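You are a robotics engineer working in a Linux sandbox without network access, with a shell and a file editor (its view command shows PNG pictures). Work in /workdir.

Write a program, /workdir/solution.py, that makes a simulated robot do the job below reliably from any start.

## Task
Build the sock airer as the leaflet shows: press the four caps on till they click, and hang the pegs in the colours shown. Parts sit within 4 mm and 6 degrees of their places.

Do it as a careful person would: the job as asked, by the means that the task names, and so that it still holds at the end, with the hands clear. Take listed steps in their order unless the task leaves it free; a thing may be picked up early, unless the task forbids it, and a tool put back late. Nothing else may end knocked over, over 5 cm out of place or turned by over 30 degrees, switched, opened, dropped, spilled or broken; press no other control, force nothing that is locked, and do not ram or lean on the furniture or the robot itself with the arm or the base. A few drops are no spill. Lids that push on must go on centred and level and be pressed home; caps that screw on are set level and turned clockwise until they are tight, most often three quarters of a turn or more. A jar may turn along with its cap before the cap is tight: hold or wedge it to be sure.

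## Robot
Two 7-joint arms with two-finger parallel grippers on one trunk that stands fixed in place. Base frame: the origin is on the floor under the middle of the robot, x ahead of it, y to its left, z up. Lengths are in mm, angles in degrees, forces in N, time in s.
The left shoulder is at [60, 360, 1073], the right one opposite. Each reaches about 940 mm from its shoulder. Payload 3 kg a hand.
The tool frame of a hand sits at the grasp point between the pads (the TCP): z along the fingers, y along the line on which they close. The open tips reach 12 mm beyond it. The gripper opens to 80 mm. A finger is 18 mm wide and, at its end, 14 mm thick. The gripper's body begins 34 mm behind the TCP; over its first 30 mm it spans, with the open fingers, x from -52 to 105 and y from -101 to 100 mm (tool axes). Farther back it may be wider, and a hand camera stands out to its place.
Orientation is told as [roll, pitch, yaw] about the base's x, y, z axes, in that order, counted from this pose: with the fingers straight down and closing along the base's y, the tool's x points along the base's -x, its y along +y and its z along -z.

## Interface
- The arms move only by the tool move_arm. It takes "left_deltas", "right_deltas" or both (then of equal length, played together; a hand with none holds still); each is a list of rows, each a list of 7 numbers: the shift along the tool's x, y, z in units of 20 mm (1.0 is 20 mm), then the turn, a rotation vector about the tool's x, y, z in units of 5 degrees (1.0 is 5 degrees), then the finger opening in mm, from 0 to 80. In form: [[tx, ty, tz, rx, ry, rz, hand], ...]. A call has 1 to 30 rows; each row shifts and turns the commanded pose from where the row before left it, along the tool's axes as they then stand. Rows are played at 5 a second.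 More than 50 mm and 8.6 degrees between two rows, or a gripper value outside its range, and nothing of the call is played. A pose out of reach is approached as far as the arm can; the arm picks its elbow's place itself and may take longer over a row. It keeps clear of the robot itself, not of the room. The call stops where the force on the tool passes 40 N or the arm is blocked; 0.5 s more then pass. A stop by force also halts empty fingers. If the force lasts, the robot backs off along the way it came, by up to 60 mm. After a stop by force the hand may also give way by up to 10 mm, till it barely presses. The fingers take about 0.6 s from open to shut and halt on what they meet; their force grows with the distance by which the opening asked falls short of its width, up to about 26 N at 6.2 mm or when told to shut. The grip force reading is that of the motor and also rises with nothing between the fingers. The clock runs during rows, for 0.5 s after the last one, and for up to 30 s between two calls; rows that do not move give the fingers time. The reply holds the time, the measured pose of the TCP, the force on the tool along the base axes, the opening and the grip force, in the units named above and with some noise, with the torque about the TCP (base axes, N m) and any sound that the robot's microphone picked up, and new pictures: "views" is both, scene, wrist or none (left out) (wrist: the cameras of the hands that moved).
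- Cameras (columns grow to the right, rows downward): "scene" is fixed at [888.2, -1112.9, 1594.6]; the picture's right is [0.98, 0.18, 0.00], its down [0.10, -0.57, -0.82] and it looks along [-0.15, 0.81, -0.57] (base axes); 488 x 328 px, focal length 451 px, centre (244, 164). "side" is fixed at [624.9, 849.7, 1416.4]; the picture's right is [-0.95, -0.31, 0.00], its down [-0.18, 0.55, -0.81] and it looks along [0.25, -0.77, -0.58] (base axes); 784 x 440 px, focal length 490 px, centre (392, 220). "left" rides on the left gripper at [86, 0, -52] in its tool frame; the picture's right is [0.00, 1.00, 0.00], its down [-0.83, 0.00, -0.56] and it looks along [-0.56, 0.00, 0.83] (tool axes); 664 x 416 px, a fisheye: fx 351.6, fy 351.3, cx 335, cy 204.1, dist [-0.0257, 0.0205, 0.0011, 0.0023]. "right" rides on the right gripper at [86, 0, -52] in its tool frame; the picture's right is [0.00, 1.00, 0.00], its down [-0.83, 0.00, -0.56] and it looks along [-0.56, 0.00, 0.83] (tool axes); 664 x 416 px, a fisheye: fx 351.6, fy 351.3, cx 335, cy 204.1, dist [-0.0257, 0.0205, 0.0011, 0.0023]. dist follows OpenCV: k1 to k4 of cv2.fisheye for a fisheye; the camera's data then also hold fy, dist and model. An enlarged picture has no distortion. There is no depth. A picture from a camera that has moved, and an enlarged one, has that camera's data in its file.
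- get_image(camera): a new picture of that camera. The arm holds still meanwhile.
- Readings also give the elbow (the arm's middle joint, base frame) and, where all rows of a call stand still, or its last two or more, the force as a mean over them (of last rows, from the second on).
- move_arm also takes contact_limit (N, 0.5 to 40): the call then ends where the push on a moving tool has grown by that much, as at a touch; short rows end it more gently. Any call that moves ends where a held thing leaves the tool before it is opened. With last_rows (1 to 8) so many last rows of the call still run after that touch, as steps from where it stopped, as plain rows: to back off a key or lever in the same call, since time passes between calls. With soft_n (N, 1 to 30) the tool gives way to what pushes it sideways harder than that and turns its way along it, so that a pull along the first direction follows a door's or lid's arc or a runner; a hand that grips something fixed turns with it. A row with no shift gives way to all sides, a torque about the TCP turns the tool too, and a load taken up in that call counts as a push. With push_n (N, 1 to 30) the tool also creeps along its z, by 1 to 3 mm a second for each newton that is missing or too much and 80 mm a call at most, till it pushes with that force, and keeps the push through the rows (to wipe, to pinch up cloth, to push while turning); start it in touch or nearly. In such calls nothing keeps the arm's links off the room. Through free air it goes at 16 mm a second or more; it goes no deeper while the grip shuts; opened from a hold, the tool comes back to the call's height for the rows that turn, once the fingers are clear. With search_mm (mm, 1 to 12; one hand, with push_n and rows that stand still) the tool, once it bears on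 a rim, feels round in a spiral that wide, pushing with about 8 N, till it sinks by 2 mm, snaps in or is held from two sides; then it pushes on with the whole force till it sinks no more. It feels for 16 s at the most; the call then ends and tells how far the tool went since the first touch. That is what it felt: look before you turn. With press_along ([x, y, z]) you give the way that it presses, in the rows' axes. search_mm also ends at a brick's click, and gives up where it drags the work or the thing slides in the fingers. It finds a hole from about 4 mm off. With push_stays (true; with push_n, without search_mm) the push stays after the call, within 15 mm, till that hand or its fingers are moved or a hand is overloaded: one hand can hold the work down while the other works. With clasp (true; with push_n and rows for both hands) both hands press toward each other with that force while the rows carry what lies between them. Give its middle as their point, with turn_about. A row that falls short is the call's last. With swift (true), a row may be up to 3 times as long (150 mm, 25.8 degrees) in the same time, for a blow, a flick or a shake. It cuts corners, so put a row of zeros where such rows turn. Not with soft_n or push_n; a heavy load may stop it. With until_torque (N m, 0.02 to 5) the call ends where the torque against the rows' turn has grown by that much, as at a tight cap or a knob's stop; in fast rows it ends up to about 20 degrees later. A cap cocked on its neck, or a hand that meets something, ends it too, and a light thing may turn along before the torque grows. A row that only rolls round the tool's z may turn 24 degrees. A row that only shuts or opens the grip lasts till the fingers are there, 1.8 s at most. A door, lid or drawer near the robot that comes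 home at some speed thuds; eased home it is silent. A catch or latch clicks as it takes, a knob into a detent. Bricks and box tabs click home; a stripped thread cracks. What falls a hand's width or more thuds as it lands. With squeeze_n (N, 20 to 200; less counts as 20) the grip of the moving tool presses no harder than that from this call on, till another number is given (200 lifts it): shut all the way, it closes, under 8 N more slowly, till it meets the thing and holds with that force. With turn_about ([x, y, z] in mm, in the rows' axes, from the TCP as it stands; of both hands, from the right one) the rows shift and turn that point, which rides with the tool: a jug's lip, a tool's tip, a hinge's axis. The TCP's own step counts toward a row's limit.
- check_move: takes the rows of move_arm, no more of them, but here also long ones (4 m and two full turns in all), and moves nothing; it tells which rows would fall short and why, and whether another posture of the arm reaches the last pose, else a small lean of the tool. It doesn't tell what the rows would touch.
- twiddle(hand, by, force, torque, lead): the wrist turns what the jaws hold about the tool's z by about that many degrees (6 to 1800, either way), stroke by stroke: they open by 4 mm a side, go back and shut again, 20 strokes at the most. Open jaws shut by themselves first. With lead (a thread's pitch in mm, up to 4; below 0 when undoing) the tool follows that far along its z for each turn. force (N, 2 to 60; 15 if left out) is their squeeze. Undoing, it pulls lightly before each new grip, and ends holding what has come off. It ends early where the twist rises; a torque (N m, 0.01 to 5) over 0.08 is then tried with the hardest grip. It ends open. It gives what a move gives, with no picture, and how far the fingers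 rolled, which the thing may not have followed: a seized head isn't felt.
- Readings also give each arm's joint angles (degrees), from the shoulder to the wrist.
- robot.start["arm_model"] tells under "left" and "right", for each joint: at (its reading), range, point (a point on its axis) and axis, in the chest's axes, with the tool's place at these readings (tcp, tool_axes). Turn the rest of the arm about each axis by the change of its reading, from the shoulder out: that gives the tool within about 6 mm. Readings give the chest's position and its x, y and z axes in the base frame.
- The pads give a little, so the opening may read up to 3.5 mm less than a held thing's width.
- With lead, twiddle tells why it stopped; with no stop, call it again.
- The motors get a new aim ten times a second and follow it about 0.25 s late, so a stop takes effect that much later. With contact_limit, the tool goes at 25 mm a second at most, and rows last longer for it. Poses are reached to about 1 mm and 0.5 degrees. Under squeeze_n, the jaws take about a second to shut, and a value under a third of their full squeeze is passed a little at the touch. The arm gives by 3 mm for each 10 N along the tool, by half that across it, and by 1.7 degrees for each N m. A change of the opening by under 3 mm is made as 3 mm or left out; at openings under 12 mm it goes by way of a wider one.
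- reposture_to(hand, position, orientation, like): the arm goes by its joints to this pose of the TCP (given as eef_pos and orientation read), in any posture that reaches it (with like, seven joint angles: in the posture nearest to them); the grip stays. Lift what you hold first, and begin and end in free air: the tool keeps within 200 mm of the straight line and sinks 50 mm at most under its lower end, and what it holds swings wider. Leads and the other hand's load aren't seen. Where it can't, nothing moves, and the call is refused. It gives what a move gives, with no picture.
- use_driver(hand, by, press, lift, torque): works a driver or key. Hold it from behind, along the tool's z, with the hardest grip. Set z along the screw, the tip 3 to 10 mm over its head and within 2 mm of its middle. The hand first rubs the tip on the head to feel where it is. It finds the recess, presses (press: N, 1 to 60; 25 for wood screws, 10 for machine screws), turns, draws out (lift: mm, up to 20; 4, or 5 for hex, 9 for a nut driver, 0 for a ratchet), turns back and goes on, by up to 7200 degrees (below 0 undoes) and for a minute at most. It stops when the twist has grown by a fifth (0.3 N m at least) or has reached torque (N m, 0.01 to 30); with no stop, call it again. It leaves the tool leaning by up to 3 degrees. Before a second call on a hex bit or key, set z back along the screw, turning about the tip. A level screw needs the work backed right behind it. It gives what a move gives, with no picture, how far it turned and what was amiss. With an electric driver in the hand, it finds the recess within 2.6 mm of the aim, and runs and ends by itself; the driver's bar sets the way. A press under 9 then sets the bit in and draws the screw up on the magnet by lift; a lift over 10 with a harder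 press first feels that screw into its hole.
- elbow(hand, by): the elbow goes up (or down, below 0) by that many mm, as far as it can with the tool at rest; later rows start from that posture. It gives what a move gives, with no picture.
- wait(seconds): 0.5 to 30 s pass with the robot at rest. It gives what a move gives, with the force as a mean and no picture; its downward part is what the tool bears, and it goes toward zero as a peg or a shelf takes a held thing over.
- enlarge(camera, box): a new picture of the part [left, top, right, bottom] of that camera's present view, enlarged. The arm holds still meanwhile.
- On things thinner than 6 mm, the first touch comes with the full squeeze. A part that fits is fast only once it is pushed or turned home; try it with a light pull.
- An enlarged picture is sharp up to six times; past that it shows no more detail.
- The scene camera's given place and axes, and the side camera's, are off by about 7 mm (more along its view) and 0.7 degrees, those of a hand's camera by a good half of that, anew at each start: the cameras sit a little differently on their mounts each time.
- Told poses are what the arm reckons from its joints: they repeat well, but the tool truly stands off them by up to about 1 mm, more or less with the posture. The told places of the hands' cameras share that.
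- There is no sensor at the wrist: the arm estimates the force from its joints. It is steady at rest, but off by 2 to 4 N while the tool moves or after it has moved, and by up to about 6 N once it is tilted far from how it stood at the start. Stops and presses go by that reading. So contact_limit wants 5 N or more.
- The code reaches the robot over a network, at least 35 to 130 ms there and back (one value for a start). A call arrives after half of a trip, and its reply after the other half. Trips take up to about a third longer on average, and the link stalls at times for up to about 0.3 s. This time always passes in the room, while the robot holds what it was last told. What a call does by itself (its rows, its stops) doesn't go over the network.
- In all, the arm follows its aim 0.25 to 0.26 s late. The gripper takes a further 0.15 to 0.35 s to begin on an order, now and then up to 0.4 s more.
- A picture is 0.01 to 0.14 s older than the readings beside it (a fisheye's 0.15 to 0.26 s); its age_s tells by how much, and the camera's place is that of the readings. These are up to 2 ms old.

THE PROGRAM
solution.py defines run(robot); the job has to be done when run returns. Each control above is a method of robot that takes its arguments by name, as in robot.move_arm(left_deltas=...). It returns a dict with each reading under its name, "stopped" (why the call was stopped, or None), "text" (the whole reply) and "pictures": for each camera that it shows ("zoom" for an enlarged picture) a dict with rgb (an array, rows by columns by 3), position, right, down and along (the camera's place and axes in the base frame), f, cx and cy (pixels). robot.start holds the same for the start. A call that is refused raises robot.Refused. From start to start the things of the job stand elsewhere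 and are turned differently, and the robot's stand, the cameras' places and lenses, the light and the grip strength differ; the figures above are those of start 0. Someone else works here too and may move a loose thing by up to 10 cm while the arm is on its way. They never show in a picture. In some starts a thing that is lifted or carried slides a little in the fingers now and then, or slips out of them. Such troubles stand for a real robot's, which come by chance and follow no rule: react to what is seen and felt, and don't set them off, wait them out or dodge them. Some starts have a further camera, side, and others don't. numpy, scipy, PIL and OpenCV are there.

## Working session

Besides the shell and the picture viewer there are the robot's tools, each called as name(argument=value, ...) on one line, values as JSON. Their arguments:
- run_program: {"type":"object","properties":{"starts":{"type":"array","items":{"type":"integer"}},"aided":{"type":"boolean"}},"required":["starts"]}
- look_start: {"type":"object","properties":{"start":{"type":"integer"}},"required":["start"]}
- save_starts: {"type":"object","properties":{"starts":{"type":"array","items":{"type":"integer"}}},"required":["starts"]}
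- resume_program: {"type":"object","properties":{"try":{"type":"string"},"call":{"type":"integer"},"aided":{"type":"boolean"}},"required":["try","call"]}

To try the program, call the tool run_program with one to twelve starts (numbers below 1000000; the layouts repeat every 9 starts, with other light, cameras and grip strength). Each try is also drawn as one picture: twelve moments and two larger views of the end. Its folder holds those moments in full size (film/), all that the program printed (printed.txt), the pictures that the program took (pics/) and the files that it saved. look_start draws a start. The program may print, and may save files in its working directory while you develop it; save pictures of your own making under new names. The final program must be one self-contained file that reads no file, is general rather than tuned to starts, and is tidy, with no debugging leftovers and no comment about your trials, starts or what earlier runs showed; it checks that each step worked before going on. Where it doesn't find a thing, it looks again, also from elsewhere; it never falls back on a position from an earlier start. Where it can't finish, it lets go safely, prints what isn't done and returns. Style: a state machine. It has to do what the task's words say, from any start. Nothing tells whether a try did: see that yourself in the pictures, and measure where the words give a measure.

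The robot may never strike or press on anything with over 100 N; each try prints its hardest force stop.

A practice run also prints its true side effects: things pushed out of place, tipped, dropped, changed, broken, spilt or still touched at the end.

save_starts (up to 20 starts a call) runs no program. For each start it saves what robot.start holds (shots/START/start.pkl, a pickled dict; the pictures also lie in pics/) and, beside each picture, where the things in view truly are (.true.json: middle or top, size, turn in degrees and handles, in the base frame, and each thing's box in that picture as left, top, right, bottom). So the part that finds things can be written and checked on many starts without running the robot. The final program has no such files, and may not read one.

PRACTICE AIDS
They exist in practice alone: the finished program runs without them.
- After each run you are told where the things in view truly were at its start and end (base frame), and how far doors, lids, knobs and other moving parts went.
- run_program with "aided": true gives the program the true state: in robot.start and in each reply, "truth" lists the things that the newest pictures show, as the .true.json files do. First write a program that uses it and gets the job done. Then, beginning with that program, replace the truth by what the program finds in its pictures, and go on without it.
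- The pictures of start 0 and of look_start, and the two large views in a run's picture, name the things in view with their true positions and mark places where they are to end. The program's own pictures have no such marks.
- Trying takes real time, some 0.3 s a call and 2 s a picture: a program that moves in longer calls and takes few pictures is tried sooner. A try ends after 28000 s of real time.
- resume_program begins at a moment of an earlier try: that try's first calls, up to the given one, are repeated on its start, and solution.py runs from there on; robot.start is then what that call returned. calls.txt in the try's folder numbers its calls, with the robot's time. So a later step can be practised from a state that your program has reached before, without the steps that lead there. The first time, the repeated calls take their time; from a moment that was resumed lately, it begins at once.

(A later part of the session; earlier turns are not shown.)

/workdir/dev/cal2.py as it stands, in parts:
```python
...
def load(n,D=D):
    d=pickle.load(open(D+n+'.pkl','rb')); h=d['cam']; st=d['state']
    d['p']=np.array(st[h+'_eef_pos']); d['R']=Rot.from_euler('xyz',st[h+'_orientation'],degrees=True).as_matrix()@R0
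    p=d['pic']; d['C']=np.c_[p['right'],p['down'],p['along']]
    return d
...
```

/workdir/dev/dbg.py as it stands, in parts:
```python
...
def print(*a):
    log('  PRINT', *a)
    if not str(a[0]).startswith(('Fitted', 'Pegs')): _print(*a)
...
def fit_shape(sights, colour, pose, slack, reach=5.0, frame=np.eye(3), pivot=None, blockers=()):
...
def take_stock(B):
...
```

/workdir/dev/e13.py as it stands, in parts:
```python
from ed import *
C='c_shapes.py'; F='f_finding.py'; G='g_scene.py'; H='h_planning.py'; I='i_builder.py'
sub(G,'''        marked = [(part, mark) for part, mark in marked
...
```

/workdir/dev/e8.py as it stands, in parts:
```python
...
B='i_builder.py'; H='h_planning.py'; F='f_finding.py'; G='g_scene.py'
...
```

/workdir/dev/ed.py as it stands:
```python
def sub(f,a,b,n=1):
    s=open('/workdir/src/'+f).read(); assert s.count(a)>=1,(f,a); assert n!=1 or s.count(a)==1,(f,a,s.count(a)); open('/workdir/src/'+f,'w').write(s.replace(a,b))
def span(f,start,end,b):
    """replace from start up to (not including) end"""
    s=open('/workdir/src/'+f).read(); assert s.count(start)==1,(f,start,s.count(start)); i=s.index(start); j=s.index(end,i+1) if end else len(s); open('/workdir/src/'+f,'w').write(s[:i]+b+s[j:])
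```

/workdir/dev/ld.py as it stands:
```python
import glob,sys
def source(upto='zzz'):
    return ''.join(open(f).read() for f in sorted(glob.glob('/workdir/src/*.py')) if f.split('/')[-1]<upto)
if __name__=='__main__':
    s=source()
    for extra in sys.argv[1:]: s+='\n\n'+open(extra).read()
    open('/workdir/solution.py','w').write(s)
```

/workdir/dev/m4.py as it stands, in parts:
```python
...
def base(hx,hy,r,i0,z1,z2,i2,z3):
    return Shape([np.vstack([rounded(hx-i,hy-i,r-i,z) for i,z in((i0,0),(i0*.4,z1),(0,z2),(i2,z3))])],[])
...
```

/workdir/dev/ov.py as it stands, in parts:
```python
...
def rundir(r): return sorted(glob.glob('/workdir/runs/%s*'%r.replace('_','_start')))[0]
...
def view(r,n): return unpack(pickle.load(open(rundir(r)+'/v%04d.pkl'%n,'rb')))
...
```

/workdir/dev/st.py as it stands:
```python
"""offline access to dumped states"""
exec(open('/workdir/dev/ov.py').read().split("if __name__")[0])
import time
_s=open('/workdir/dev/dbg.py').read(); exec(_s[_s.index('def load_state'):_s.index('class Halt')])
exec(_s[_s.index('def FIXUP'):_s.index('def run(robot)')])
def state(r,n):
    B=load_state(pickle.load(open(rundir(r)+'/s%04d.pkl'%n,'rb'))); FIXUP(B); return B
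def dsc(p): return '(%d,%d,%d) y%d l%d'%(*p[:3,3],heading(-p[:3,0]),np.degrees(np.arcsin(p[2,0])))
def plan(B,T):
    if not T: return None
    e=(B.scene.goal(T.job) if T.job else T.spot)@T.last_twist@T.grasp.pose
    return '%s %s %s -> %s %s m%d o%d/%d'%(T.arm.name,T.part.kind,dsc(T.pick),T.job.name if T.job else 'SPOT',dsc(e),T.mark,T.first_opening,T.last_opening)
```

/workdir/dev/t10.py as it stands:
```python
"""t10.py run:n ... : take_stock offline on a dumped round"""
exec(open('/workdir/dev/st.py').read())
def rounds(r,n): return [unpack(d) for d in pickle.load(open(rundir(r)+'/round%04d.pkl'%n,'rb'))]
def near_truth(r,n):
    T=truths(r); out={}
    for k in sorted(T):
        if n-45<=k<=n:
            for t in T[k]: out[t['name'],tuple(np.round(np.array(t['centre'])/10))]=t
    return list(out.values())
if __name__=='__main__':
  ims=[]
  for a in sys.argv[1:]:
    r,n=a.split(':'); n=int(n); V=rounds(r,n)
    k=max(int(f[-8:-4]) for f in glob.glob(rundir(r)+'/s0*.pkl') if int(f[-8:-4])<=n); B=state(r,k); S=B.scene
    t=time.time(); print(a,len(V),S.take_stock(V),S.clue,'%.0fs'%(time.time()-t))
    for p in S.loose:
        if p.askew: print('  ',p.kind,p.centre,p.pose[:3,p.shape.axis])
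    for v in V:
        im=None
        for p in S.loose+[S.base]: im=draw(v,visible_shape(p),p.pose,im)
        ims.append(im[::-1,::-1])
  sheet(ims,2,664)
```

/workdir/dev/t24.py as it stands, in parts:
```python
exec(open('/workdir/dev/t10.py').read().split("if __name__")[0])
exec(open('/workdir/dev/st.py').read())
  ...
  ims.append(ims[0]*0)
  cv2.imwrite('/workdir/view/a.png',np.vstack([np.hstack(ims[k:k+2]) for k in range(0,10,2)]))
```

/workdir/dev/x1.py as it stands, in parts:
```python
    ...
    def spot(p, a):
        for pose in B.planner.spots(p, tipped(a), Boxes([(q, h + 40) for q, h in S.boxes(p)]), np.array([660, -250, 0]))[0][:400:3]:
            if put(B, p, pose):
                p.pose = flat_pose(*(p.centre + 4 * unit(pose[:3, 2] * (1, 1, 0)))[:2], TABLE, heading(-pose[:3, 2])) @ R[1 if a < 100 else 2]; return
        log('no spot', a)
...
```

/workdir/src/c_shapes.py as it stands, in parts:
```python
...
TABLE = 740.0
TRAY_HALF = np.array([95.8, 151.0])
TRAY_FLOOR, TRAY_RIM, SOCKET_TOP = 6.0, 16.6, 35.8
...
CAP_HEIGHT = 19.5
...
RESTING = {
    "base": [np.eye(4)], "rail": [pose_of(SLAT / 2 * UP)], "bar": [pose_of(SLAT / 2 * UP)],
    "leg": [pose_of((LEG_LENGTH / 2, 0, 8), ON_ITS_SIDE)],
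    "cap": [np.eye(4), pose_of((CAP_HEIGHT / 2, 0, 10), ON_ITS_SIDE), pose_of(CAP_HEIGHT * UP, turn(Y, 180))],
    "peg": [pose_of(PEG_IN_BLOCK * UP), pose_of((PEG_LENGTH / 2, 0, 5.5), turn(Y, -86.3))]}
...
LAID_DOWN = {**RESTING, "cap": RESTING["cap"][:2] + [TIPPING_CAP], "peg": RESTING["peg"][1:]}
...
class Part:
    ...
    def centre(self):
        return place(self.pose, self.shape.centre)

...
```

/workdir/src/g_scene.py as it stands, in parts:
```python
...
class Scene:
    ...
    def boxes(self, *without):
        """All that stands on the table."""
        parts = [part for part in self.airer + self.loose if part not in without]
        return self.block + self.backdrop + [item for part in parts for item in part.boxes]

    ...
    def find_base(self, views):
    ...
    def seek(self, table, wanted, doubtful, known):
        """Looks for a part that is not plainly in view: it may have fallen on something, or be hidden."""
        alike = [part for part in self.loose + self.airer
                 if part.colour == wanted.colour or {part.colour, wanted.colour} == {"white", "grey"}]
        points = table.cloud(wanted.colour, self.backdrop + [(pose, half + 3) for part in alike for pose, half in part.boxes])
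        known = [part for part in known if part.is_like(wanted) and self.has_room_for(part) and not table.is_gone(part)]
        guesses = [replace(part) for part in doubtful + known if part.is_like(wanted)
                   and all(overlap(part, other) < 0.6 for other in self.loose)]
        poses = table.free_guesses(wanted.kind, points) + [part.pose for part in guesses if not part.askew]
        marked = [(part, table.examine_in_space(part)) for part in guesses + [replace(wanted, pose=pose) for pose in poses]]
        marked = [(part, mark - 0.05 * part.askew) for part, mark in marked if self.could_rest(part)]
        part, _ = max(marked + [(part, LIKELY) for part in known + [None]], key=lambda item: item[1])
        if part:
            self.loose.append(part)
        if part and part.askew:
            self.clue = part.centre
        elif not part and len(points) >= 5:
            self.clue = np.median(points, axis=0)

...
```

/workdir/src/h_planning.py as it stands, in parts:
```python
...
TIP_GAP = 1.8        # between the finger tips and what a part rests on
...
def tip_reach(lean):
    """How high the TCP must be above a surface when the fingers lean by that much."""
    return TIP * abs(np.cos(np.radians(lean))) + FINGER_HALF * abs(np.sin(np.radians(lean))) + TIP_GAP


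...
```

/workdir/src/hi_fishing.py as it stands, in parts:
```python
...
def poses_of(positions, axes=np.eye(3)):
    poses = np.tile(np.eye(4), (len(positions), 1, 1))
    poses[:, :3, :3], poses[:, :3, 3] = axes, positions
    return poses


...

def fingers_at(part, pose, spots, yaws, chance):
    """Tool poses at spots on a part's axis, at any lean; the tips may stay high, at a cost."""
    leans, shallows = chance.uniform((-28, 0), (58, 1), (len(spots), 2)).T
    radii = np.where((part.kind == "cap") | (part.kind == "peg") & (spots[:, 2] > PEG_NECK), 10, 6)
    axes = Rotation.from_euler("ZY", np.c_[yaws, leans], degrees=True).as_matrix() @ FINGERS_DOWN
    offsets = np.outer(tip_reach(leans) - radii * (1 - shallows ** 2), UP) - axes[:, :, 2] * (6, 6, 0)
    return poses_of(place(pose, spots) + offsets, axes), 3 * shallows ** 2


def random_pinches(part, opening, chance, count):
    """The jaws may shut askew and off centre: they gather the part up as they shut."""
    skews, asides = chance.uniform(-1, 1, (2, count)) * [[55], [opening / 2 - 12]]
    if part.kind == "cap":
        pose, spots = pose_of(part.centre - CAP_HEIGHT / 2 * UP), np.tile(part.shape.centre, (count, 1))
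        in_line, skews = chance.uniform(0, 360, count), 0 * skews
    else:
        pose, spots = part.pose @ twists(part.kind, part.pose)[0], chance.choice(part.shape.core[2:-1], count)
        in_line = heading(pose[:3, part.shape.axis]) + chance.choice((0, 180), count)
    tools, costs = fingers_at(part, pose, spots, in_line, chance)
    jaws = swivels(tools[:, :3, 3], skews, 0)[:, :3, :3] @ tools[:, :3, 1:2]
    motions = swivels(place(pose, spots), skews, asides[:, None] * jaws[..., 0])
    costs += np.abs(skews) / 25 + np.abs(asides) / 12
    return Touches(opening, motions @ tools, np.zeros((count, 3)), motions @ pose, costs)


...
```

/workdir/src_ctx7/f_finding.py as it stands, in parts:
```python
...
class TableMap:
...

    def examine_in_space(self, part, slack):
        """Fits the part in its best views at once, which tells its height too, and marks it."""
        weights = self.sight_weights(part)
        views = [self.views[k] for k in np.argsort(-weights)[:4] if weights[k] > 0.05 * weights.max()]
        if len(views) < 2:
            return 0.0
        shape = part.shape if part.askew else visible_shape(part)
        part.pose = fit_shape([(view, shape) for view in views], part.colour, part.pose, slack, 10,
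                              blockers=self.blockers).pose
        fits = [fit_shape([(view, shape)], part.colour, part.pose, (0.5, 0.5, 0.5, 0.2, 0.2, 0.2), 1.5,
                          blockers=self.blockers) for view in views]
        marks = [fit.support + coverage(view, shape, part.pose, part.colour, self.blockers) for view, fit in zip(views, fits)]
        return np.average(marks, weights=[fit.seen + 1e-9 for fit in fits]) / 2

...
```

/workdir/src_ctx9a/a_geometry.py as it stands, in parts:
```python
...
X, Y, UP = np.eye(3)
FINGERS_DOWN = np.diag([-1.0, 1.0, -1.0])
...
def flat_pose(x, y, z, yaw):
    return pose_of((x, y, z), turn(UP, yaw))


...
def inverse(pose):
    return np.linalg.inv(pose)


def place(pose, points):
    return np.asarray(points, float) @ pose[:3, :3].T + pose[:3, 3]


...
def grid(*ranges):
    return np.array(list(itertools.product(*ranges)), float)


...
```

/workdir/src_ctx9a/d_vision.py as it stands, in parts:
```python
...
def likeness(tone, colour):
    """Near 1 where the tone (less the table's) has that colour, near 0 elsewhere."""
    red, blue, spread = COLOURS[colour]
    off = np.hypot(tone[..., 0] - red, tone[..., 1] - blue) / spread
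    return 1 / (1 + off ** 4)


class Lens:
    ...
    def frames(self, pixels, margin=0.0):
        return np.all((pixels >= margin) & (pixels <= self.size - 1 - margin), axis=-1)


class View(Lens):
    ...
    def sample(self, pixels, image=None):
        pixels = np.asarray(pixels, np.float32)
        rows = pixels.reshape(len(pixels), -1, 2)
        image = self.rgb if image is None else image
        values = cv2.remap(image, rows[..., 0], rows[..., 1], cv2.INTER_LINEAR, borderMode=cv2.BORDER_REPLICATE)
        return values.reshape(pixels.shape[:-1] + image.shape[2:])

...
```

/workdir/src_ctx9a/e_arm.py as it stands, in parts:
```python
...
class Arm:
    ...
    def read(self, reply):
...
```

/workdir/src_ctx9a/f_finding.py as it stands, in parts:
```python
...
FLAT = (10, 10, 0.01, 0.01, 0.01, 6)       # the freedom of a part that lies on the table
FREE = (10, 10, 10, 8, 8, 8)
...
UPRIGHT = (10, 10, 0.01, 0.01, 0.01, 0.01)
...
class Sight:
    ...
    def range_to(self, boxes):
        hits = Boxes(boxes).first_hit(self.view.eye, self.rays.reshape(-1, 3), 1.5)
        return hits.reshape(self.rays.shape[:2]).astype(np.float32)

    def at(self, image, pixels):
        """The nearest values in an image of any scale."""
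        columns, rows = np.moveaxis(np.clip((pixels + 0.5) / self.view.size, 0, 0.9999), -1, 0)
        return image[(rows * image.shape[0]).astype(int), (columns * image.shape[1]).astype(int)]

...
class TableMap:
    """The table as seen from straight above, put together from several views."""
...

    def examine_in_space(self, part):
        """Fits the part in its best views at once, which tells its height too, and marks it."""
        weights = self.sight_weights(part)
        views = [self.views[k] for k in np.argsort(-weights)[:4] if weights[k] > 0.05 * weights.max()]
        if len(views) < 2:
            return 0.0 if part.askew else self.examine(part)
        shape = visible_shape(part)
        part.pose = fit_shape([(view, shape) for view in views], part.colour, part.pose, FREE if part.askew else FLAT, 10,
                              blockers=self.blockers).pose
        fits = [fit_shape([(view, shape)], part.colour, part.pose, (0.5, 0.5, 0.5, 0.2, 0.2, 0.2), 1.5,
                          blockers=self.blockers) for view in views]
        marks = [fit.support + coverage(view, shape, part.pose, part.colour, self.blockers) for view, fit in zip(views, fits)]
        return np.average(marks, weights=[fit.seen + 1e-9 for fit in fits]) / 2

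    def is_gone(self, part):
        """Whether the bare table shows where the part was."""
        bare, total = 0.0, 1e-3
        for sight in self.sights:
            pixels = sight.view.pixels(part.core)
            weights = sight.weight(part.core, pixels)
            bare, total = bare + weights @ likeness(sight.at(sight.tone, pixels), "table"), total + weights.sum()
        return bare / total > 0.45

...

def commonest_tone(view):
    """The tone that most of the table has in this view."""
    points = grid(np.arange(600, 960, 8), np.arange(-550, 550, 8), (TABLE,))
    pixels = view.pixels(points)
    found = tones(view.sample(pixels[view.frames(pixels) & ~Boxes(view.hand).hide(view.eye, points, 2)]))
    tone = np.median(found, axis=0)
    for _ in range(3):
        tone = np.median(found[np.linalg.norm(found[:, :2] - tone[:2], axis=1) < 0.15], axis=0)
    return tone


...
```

```bash
cd /workdir/dev; cp -r ../src ../src_ctx10a; cat > e1.py <<'EOF'
from ed import *
span('hi_fishing.py','def fingers_at','def random_pinches','''def fingers_at(part, pose, spots, yaws, chance):
    """Tool poses at spots on a part's axis, at any lean, with the tips below the axis; the lower, the surer."""
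    deepest = place(LAID_DOWN[part.kind][0], spots)[:, 2] + 1
    leans, sinks = chance.uniform(-28, 58, len(spots)), chance.uniform(TIP_GAP + 2, deepest)
    axes = Rotation.from_euler("ZY", np.c_[yaws, leans], degrees=True).as_matrix() @ FINGERS_DOWN
    offsets = np.outer(tip_reach(leans) - sinks, UP) - axes[:, :, 2] * (6, 6, 0)
    return poses_of(place(pose, spots) + offsets, axes), 0.3 * np.clip(7 - sinks, 0, None)


''')
sub('f_finding.py','''    def examine_in_space(self, part):
        """Fits the part in its best views at once, which tells its height too, and marks it."""''','''    def examine_in_space(self, part, slack):
        """Fits the part in its best views at once, which tells its height too, and marks it."""''')
sub('f_finding.py','''        part.pose = fit_shape([(view, shape) for view in views], part.colour, part.pose, FREE if part.askew else FLAT, 10,
                              blockers=self.blockers).pose
''','''        part.pose = fit_shape([(view, shape) for view in views], part.colour, part.pose, slack, 10,
                              blockers=self.blockers).pose
''')
sub('f_finding.py','''    def is_gone(self, part):''','''    def shaded_spots(self, base, things):
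        """The spots on the tray's floor where its even light is most broken, away from these things."""
        xs, ys = (np.arange(3 - half, half - 3, 2) for half in TRAY_HALF)
        points = place(base.pose, grid(xs, ys, (TRAY_FLOOR + CAP_HEIGHT / 2,))).reshape(len(xs), len(ys), 3)
        total = weights = 0
        for sight in self.sights:
            pixels = sight.view.pixels(points)
            tone = sight.view.sample(pixels, sight.tone)
            clear = (sight.at(sight.range_to(things + sight.view.hand), pixels) > 2e3) & sight.view.frames(pixels, 2)
            clear = cv2.erode((clear & (likeness(tone, "teal") > 0.5)).astype(np.float32), np.ones((3, 3)))
            detail = np.abs(blurred(tone[..., 2], clear, 0.8) - blurred(tone[..., 2], clear, 2.5))
            weight = clear * np.sqrt(sight.weight(points, pixels))
            total, weights = total + weight * np.log1p(blurred(detail, clear, 2) / 0.004), weights + weight
        shading = blurred(total / (weights + 1e-9), weights / np.median(weights[weights > 0]), 2.5, 0.1)
        peaks = (shading == cv2.dilate(shading, np.ones((11, 11)))) & (shading > 1.6)
        return sorted(zip(points[peaks], shading[peaks]), key=lambda peak: -peak[1])[:4]

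    def is_gone(self, part):''')
sub('f_finding.py','''def commonest_tone(view):''','''def blurred(image, weights, width, doubt=1e-3):
    return cv2.GaussianBlur(image * weights, (0, 0), width) / (cv2.GaussianBlur(weights, (0, 0), width) + doubt)


def commonest_tone(view):''')
sub('g_scene.py','''        marked = [(part, table.examine_in_space(part)) for part in guesses + [replace(wanted, pose=pose) for pose in poses]]
''','''        guesses += [replace(wanted, pose=pose) for pose in poses]
        marked = [(part, table.examine_in_space(part, FREE if part.askew else FLAT)) for part in guesses]
''')
EOF
python3 e1.py; cat > t25.py <<'EOF'
exec(open('/workdir/dev/t10.py').read().split("if __name__")[0])
import glob
def capfit(table,spot):
    out=[]
    for k,(resting,yaws) in enumerate(zip(RESTING['cap'],([0],range(0,360,45),[0]))):
        for yaw in yaws:
            p=Part('cap','teal',flat_pose(*spot[:2],TABLE+TRAY_FLOOR,yaw)@resting,True)
            m=table.examine_in_space(p,FLAT if k==1 else UPRIGHT); out.append((2*m,k,p))
    return max(out,key=lambda o:o[0])
if __name__=='__main__':
  ims=[]
  for a in sys.argv[1:]:
    if ':' in a: r,n=a.split(':'); n=int(n)
    else: r=a; n=int(sorted(glob.glob(rundir(r)+'/round*'))[-1][-8:-4])
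    k=max(int(f[-8:-4]) for f in glob.glob(rundir(r)+'/s0*.pkl') if int(f[-8:-4])<=n); B=state(r,k); S=B.scene; V=rounds(r,n)
    S.find_base(V); t=time.time(); table=TableMap(V,[b for p in S.airer for b in p.boxes])
    things=[(p,h+2) for p,h in S.base.boxes[1:]+S.boxes(S.base)]
    spots=table.shaded_spots(S.base,things); res=[capfit(table,s) for s,_ in spots]
    print(a,len(V),len(S.fitted),' | '.join('%.2f s%.2f k%d d%.0f'%(m,o[0],o[1],np.linalg.norm(o[2].centre-s)) for (s,m),o in zip(spots,res)),'%.0fs'%(time.time()-t),flush=True)
    xs,ys=np.arange(-92,93,.8),np.arange(-148,149,.8); P=place(S.base.pose,grid(xs,ys,(TRAY_FLOOR+10,))).reshape(len(xs),len(ys),3)
    v=V[min(5,len(V)-1)] if len(V)>4 else V[0]; im=np.clip(v.sample(v.pixels(P))*1.5,0,255).astype(np.uint8)[...,::-1].copy()
    for k,((s,m),o) in enumerate(zip(spots,res)):
        f=lambda q:(lambda l:(int((l[1]+148)/.8),int((l[0]+92)/.8)))(place(inverse(S.base.pose),q))
        cv2.circle(im,f(s),1,(0,0,255),-1); cv2.circle(im,f(o[2].centre),13,(0,255,255),1); cv2.putText(im,str(k),tuple(np.add(f(s),(14,0))),0,.4,(255,255,255))
    ims.append(im)
  while len(ims)%3: ims.append(ims[0]*0)
  cv2.imwrite('/workdir/view/a.png',np.vstack([np.hstack(ims[k:k+3]) for k in range(0,len(ims),3)]))
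EOF
export OMP_NUM_THREADS=1; python3 t25.py 029_200 029_201 029_202 029_203 029_204 029_205 029_206 029_207 029_208
```

```text
029_200 7 0 2.98 s0.48 k1 d5 | 2.72 s0.55 k1 d2 | 2.71 s0.56 k0 d5 | 2.49 s0.41 k1 d4 6s
029_201 7 0 3.07 s0.51 k0 d2 | 2.66 s0.84 k0 d2 | 2.60 s0.63 k1 d3 | 2.02 s0.58 k0 d8 5s
029_202 7 0 2.00 s0.40 k1 d8 | 1.98 s0.35 k0 d4 | 1.97 s0.53 k1 d5 | 1.94 s0.55 k1 d8 5s
029_203 7 0 2.86 s0.46 k0 d4 | 2.72 s0.43 k1 d4 | 2.63 s0.52 k1 d6 | 2.51 s0.67 k1 d2 5s
029_204 7 0 2.91 s0.73 k1 d8 | 2.74 s0.53 k0 d3 | 2.67 s0.41 k1 d3 | 2.58 s0.60 k1 d9 5s
029_205 7 0 2.62 s0.56 k1 d2 | 2.52 s0.49 k0 d2 | 2.51 s0.54 k1 d6 | 2.46 s0.45 k1 d3 5s
029_206 7 0 2.93 s0.83 k0 d8 | 2.79 s0.42 k1 d8 | 2.73 s0.55 k1 d5 | 2.14 s0.34 k1 d2 5s
029_207 7 0 3.08 s0.94 k2 d4 | 2.78 s0.63 k1 d1 | 2.73 s0.50 k0 d1 | 2.66 s0.41 k1 d7 5s
029_208 7 0 2.84 s0.62 k0 d2 | 2.75 s0.41 k1 d5 | 2.57 s0.53 k0 d4 | 2.52 s0.34 k0 d3 6s
```

View /workdir/view/a.png

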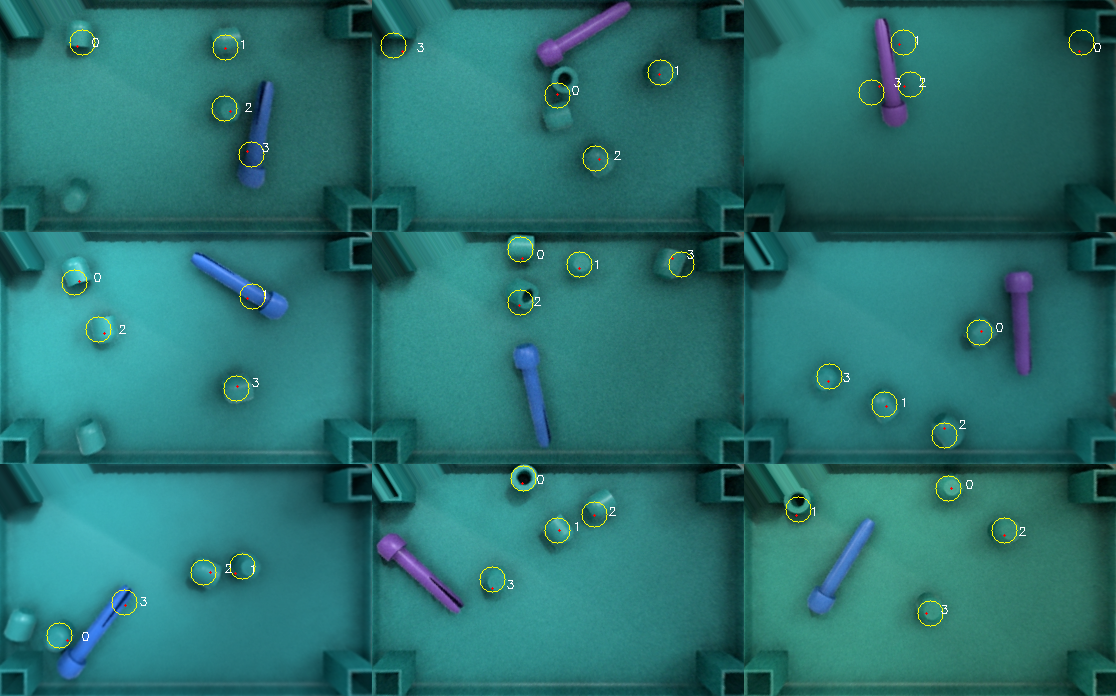

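```bash
cd /workdir/dev; ls ../runs/02[5-8]*/round* ../runs/022*/round* | sed 's/.*runs.//; s/_start/_/; s/.round0*/:/; s/.pkl//' | tr '\n' ' '; cat > t26.py <<'EOF'
exec(open('/workdir/dev/t10.py').read().split("if __name__")[0])
import glob
for a in sys.argv[1:]:
    r,n=a.split(':'); n=int(n)
    k=max(int(f[-8:-4]) for f in glob.glob(rundir(r)+'/s0*.pkl') if int(f[-8:-4])<=n); B=state(r,k); S=B.scene; V=rounds(r,n)
    if not S.fitted: continue
    S.loose=[p for p in S.loose if p.centre[2]<TABLE+47 or p.askew]
    try: miss=S.take_stock(V)
    except Trouble: continue
    table=TableMap(V,[b for p in S.airer for b in p.boxes])
    things=[(p,h+2) for p,h in S.base.boxes[1:]+S.boxes(S.base)]
    print(a,len(V),len(S.fitted),miss,[p.kind for p in S.loose if p.askew],' | '.join('%.2f %s'%(m,np.round(place(inverse(S.base.pose),s)[:2])) for s,m in table.shaded_spots(S.base,things)),flush=True)
EOF
export OMP_NUM_THREADS=1; L=($(ls ../runs/025*/round* | sed 's/.*runs.//; s/_start/_/; s/.round0*/:/; s/.pkl//' | awk -F: '$2>120')); n=${#L[@]}; timeout 500 python3 t26.py ${L[@]:0:$((n/2))} > /tmp/a.txt & timeout 500 python3 t26.py ${L[@]:$((n/2))} > /tmp/b.txt; wait; echo; cat /tmp/a.txt /tmp/b.txt
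```

```text
022_1:373 022_1:379 022_1:440 022_1:446 022_1:472 022_1:478 022_1:500 022_1:506 022_1:533 022_1:539 022_1:564 022_1:570 022_1:580 022_1:590 022_1:600 025_100:20 025_100:32 025_101:20 025_101:55 025_101:61 025_101:73 025_101:79 025_101:91 025_101:97 025_101:109 025_101:115 025_101:127 025_101:133 025_101:145 025_101:151 025_101:163 025_101:169 025_102:27 025_102:100 025_102:166 025_102:189 025_102:196 025_102:240 025_102:247 025_102:272 025_102:279 025_102:364 025_102:371 025_102:681 025_102:688 025_102:697 025_102:704 025_103:20 025_104:20 025_104:166 025_105:20 025_106:20 025_106:116 025_106:159 025_106:208 025_106:444 025_106:478 025_106:516 025_106:615 025_106:622 025_107:20 025_107:38 025_107:60 025_107:66 025_107:76 025_107:82 025_107:213 025_107:222 025_107:231 025_107:237 025_107:332 025_107:341 025_107:350 025_107:356 025_107:366 025_107:375 025_107:384 025_107:390 025_107:400 025_107:408 025_107:418 025_107:424 025_107:434 025_107:443 025_107:452 025_107:458 025_108:20 025_108:32 025_108:177 025_108:291 028_8:547 028_8:555 028_8:572 028_8:578 028_8:593 028_8:599 028_8:623 028_8:629 028_8:645 028_8:653 028_8:669 028_8:677 028_8:703 028_8:711 028_8:726 028_8:732 028_8:749 028_8:757 028_8:782 028_8:789 028_8:798 028_8:806 
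025_102:166 4 2 [] [] 2.12 [-85. -70.] | 1.98 [-53. 114.] | 1.97 [ -49. -134.] | 1.87 [-87. -24.]
025_102:189 4 2 [] [] 2.11 [-85. -70.] | 2.10 [ -49. -136.] | 2.07 [-53. 116.] | 1.92 [-87. -24.]
025_102:196 7 2 [] [] 2.11 [-85. -70.] | 2.06 [-53. 116.] | 2.03 [ -49. -136.] | 1.92 [-85. -24.]
025_102:240 4 3 [] [] 2.05 [-53. 116.] | 1.91 [ -49. -136.] | 1.64 [ -53. -116.] | 1.61 [ -25. -142.]
025_102:247 7 3 [] [] 2.05 [-53. 116.] | 1.88 [ -49. -136.] | 1.61 [ -25. -142.]
025_102:272 4 3 [('bar', 'wood')] [] 2.13 [-85. -44.] | 2.09 [-85. -86.] | 2.05 [-51. 120.] | 2.04 [ -51. -132.]
025_102:279 7 3 [] [] 2.03 [-53. 116.] | 1.73 [ -49. -136.] | 1.64 [ -9. 146.] | 1.63 [-85. -68.]
025_102:364 4 6 [('bar', 'wood')] [] 2.57 [-85. -84.] | 2.46 [-87. -44.] | 2.24 [ -51. -136.] | 2.12 [-87.  66.]
025_102:371 7 6 [] [] 2.53 [-85. -84.] | 2.43 [-87. -44.] | 2.17 [ -51. -138.] | 2.10 [-87.  66.]
025_102:681 4 19 [('bar', 'wood')] [] 2.42 [ -51. -136.] | 2.34 [-87. -70.] | 2.16 [-89. -20.] | 2.14 [-89.  24.]
025_102:688 7 19 [('bar', 'wood')] [] 2.33 [ -51. -136.] | 2.24 [-87. -70.] | 2.06 [-87. -20.] | 2.06 [-87.  24.]
025_102:697 11 19 [('bar', 'wood')] [] 2.32 [ -51. -136.] | 2.05 [-85. -68.] | 1.93 [-87. -20.] | 1.86 [-87.  24.]
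025_102:704 14 19 [('bar', 'wood')] [] 1.83 [ 37. 146.] | 1.82 [  47. -136.] | 1.75 [-49. 132.] | 1.73 [ -7. 142.]
025_104:166 4 3 [] [] 2.09 [-53. 118.] | 2.00 [-85. -70.] | 1.93 [ -49. -136.] | 1.89 [-87.  32.]
025_106:159 4 2 [] [] 2.18 [-85. -80.] | 2.12 [-85. -38.] | 2.07 [-85.   6.] | 1.98 [ -49. -132.]
025_106:208 4 3 [] [] 2.06 [-53. 116.] | 1.79 [ -49. -136.] | 1.75 [-85. -78.] | 1.72 [ -53. -118.]
025_106:444 4 12 [] ['peg'] 2.75 [-87. -76.] | 2.50 [ -51. -136.] | 2.47 [-87. -40.] | 2.45 [-87.   2.]
025_106:478 4 13 [] ['peg'] 2.73 [-85. -84.] | 2.54 [-87. -42.] | 2.50 [ -49. -134.] | 2.48 [-89.   0.]
025_106:516 4 14 [] [] 2.78 [-87. -64.] | 2.59 [-89. -16.] | 2.46 [ -51. -136.] | 2.28 [-87.  22.]
025_106:615 4 18 [] ['peg'] 2.88 [-87. -82.] | 2.62 [-89. -36.] | 2.50 [ -51. -136.] | 2.40 [-87.  62.]
025_106:622 7 18 [] ['peg'] 2.63 [ -51. -134.] | 2.05 [  45. -132.] | 1.90 [-85. -70.] | 1.82 [-81. -90.]
025_107:213 4 3 [('bar', 'wood')] [] 2.06 [-53. 116.] | 2.02 [-87.  26.] | 1.95 [-85. -52.] | 1.89 [ -49. -134.]
025_107:222 7 3 [('bar', 'wood')] [] 1.96 [-53. 116.] | 1.85 [ -49. -138.] | 1.73 [-87.  36.] | 1.68 [ 39. 142.]
025_107:231 11 3 [('bar', 'wood')] [] 1.92 [-51. 122.] | 1.80 [ -49. -136.] | 1.71 [-85.  32.] | 1.71 [-87.  -2.]
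025_107:237 14 3 [('bar', 'wood')] [] 2.31 [-53. 128.] | 1.68 [ 39. 142.] | 1.63 [-85.  84.] | 1.62 [ -49. -134.]
025_107:332 4 6 [('bar', 'wood')] [] 2.34 [-85.  80.] | 2.31 [-87.  48.] | 2.23 [-87. -30.] | 2.08 [ -51. -138.]
025_107:341 7 6 [('bar', 'wood')] [] 2.29 [-85.  78.] | 2.20 [-85.  48.] | 2.07 [ -51. -138.] | 1.91 [-45. 132.]
025_107:350 11 6 [('bar', 'wood')] [] 2.07 [-85.  78.] | 2.01 [-85.  48.] | 2.00 [ -51. -138.] | 1.90 [-47. 132.]
025_107:356 14 6 [('bar', 'wood')] [] 2.11 [-49. 130.]
025_107:366 4 6 [('bar', 'wood')] [] 2.27 [-85.  80.] | 2.21 [-85. -80.] | 2.14 [-47. 134.] | 2.08 [-87.  -2.]
025_107:375 7 6 [('bar', 'wood')] [] 2.52 [ -51. -138.] | 2.20 [-85.  74.] | 1.93 [-47. 134.] | 1.86 [  51. -138.]
025_107:384 11 6 [('bar', 'wood')] [] 2.44 [ -51. -138.] | 2.04 [-85.  74.] | 1.90 [-47. 134.] | 1.79 [  51. -138.]
025_107:390 14 6 [('bar', 'wood')] [] 2.36 [ -49. -138.] | 2.35 [-49. 134.] | 1.76 [  49. -138.]
025_107:400 4 6 [('bar', 'wood')] [] 2.20 [-87.  32.] | 2.13 [-85.  70.] | 2.10 [ -47. -138.] | 2.06 [-47. 132.]
025_107:408 7 6 [('bar', 'wood')] [] 2.27 [ -49. -138.] | 2.17 [-85.  30.] | 2.09 [-85.  68.] | 1.96 [-47. 132.]
025_107:418 11 6 [('bar', 'wood')] [] 2.23 [ -49. -136.] | 1.99 [-85.  30.] | 1.93 [-49. 132.] | 1.90 [-85.  68.]
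025_107:424 14 6 [('bar', 'wood')] [] 2.27 [-51. 134.] | 2.07 [ -49. -136.] | 1.76 [-85.  38.] | 1.67 [ 39. 142.]
025_107:434 4 6 [('bar', 'wood')] [] 2.42 [-85.  72.] | 2.27 [-87.  38.] | 2.18 [-87.   2.] | 2.12 [-85. -68.]
025_107:443 7 6 [('bar', 'wood')] [] 2.30 [-85.  72.] | 2.15 [-85.  38.] | 1.94 [-87.   8.] | 1.91 [ -51. -138.]
025_107:452 11 6 [('bar', 'wood')] [] 2.16 [-85.  70.] | 1.98 [-85.  38.] | 1.90 [ -53. -136.] | 1.85 [-87.  -4.]
025_107:458 14 6 [('bar', 'wood')] [] 1.99 [-51. 128.] | 1.61 [75. 92.]
025_108:177 4 3 [] [] 2.15 [-53. 116.] | 1.93 [ -49. -134.] | 1.71 [ -1. 146.]
025_108:291 4 7 [] [] 2.57 [-85. -76.] | 2.36 [ -49. -134.] | 2.29 [-87. -26.] | 2.22 [-47. 134.]
```

```bash
cd /workdir/dev; cat > t27.py <<'EOF'
exec(open('/workdir/dev/t10.py').read().split("if __name__")[0])
import glob,os
os.makedirs('/workdir/dev/shade',exist_ok=True)
for a in sys.argv[1:]:
    if ':' in a: r,n=a.split(':'); n=int(n)
    else: r=a; n=int(sorted(glob.glob(rundir(r)+'/round*'))[-1][-8:-4])
    k=max(int(f[-8:-4]) for f in glob.glob(rundir(r)+'/s0*.pkl') if int(f[-8:-4])<=n); B=state(r,k); S=B.scene; V=rounds(r,n)
    S.loose=[p for p in S.loose if p.centre[2]<TABLE+47 or p.askew]
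    miss=S.take_stock(V)
    table=TableMap(V,[b for p in S.airer for b in p.boxes])
    things=[(p,h+2) for p,h in S.base.boxes[1:]+S.boxes(S.base)]
    xs, ys = (np.arange(3 - half, half - 3, 2) for half in TRAY_HALF)
    points = place(S.base.pose, grid(xs, ys, (TRAY_FLOOR + CAP_HEIGHT / 2,))).reshape(len(xs), len(ys), 3); out=[]
    for sight in table.sights:
        pixels = sight.view.pixels(points); tone = sight.view.sample(pixels, sight.tone)
        clear = (sight.at(sight.range_to(things + sight.view.hand), pixels) > 2e3) & sight.view.frames(pixels, 2)
        out.append((tone,clear,sight.weight(points,pixels),sight.view.table_tone))
    pickle.dump(out,open('shade/%s_%d.pkl'%(r,n),'wb'))
EOF
export OMP_NUM_THREADS=1; python3 t27.py 029_200 029_201 029_202 029_203 029_204 029_205 029_206 029_207 029_208 & python3 t27.py 025_102:371 025_102:688 025_106:615 025_106:622 025_107:375 025_108:291 028_8:555 028_8:578 022_1:379 022_1:446 ; wait
cat > t28.py <<'EOF'
import pickle,glob,sys,numpy as np,cv2
import ld; exec(ld.source())
def shade(data):
    total=weights=0; mean=0
    for tone,clear,weight,tt in data:
        clear = cv2.erode((clear & (likeness(tone, "teal") > 0.5)).astype(np.float32), np.ones((3, 3)))
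        light=np.exp(tone[...,2]/2)
        detail = blurred(light, clear, 1) - blurred(light, clear, 2.5)
        for axis in (1,0):
            detail-=np.ma.median(np.ma.array(detail,mask=clear==0),axis=axis,keepdims=True).filled(0)
        weight = clear * np.sqrt(weight)
        total, weights = total + weight * np.log1p(blurred(np.abs(detail), clear, 2) / 0.0012), weights + weight
        mean=mean+weight*light
    return blurred(total / (weights + 1e-9), weights / np.median(weights[weights > 0]), 2.5, 0.1), mean/(weights+1e-9)
ims=[]
for f in sorted(glob.glob('shade/*.pkl')):
    m,l=shade(pickle.load(open(f,'rb')))
    peaks=np.argwhere((m==cv2.dilate(m,np.ones((11,11))))); peaks=sorted(map(tuple,peaks),key=lambda c:-m[c])[:6]
    print(f[6:-4],' | '.join('%.2f %d,%d'%(m[c],c[0]*2-93,c[1]*2-148) for c in peaks))
    ims.append(cv2.resize(np.hstack([np.clip(l*250,0,255),np.clip(m*90,0,255)]).astype(np.uint8),None,fx=1.3,fy=1.3))
while len(ims)%3: ims.append(ims[0]*0)
cv2.imwrite('/workdir/view/a.png',np.vstack([np.hstack(ims[k:k+3]) for k in range(0,len(ims),3)]))
EOF
python3 t28.py
```

```text
022_1_379 2.26 -51,-128 | 2.04 47,-126 | 1.82 -49,132 | 1.58 75,102 | 1.54 -73,104 | 1.44 -67,-102
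022_1_446 2.34 -51,-126 | 2.05 47,-126 | 1.75 -49,132 | 1.50 -69,-102 | 1.47 71,98 | 1.40 47,132
025_102_371 2.18 -85,-86 | 2.12 -49,-136 | 2.10 -51,114 | 1.88 -85,-46 | 1.63 -85,80 | 1.60 43,136
025_102_688 2.35 -51,-136 | 1.93 -39,130 | 1.92 -83,-82 | 1.81 73,92 | 1.76 -85,94 | 1.50 3,-144
025_106_615 2.29 -85,-92 | 2.11 -45,-128 | 1.93 75,92 | 1.93 -87,76 | 1.80 45,140 | 1.80 17,-140
025_106_622 2.82 -53,-132 | 1.96 -51,112 | 1.96 45,-130 | 1.77 -67,-100 | 1.76 35,-90 | 1.75 75,-100
025_107_375 2.45 -51,-138 | 2.25 -41,132 | 1.98 -85,90 | 1.78 53,-132 | 1.57 43,134 | 1.48 45,110
025_108_291 2.61 -47,132 | 2.48 -49,-132 | 2.21 -85,-92 | 1.91 -85,90 | 1.55 45,132 | 1.53 -83,54
028_8_555 2.48 -51,-132 | 2.12 -39,118 | 2.04 71,-22 | 1.81 45,-134 | 1.72 71,-104 | 1.60 73,88
028_8_578 2.03 49,-130 | 1.97 65,-32 | 1.88 -49,134 | 1.73 77,94 | 1.63 71,-106 | 1.62 59,16
029_200_246 3.26 -55,-84 | 3.02 -55,32 | 3.00 -3,34 | 2.78 67,-90 | 2.21 -51,-122 | 1.69 -65,98
029_201_261 3.33 -15,0 | 2.92 -33,82 | 2.89 33,34 | 2.26 -51,-124 | 1.77 -69,52 | 1.73 -51,118
029_202_253 2.25 -51,120 | 1.82 -25,-44 | 1.79 -29,-16 | 1.71 -49,-124 | 1.64 71,102 | 1.60 13,-26
029_203_255 3.21 -55,-84 | 3.00 -11,-64 | 2.85 67,-74 | 2.83 31,42 | 2.20 -39,36 | 2.11 -51,-122
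029_204_261 3.29 -75,-28 | 3.13 -63,18 | 2.97 -33,-30 | 2.83 -71,92 | 2.20 -51,-122 | 1.74 31,-34
029_205_245 2.97 -13,42 | 2.91 45,-34 | 2.87 63,14 | 2.83 27,-80 | 2.32 -51,-124 | 1.92 -51,118
029_206_134 3.12 -7,20 | 3.11 -7,42 | 2.98 39,-120 | 2.24 -51,-124 | 1.84 -53,118 | 1.54 71,102
029_207_270 3.31 -75,-28 | 3.20 -41,2 | 3.09 -53,32 | 3.02 9,-52 | 2.19 -51,-120 | 2.12 -51,120
029_208_244 3.16 -71,18 | 2.95 -51,-106 | 2.85 -35,60 | 2.82 27,-2 | 1.73 -51,120 | 1.63 -19,-46
```

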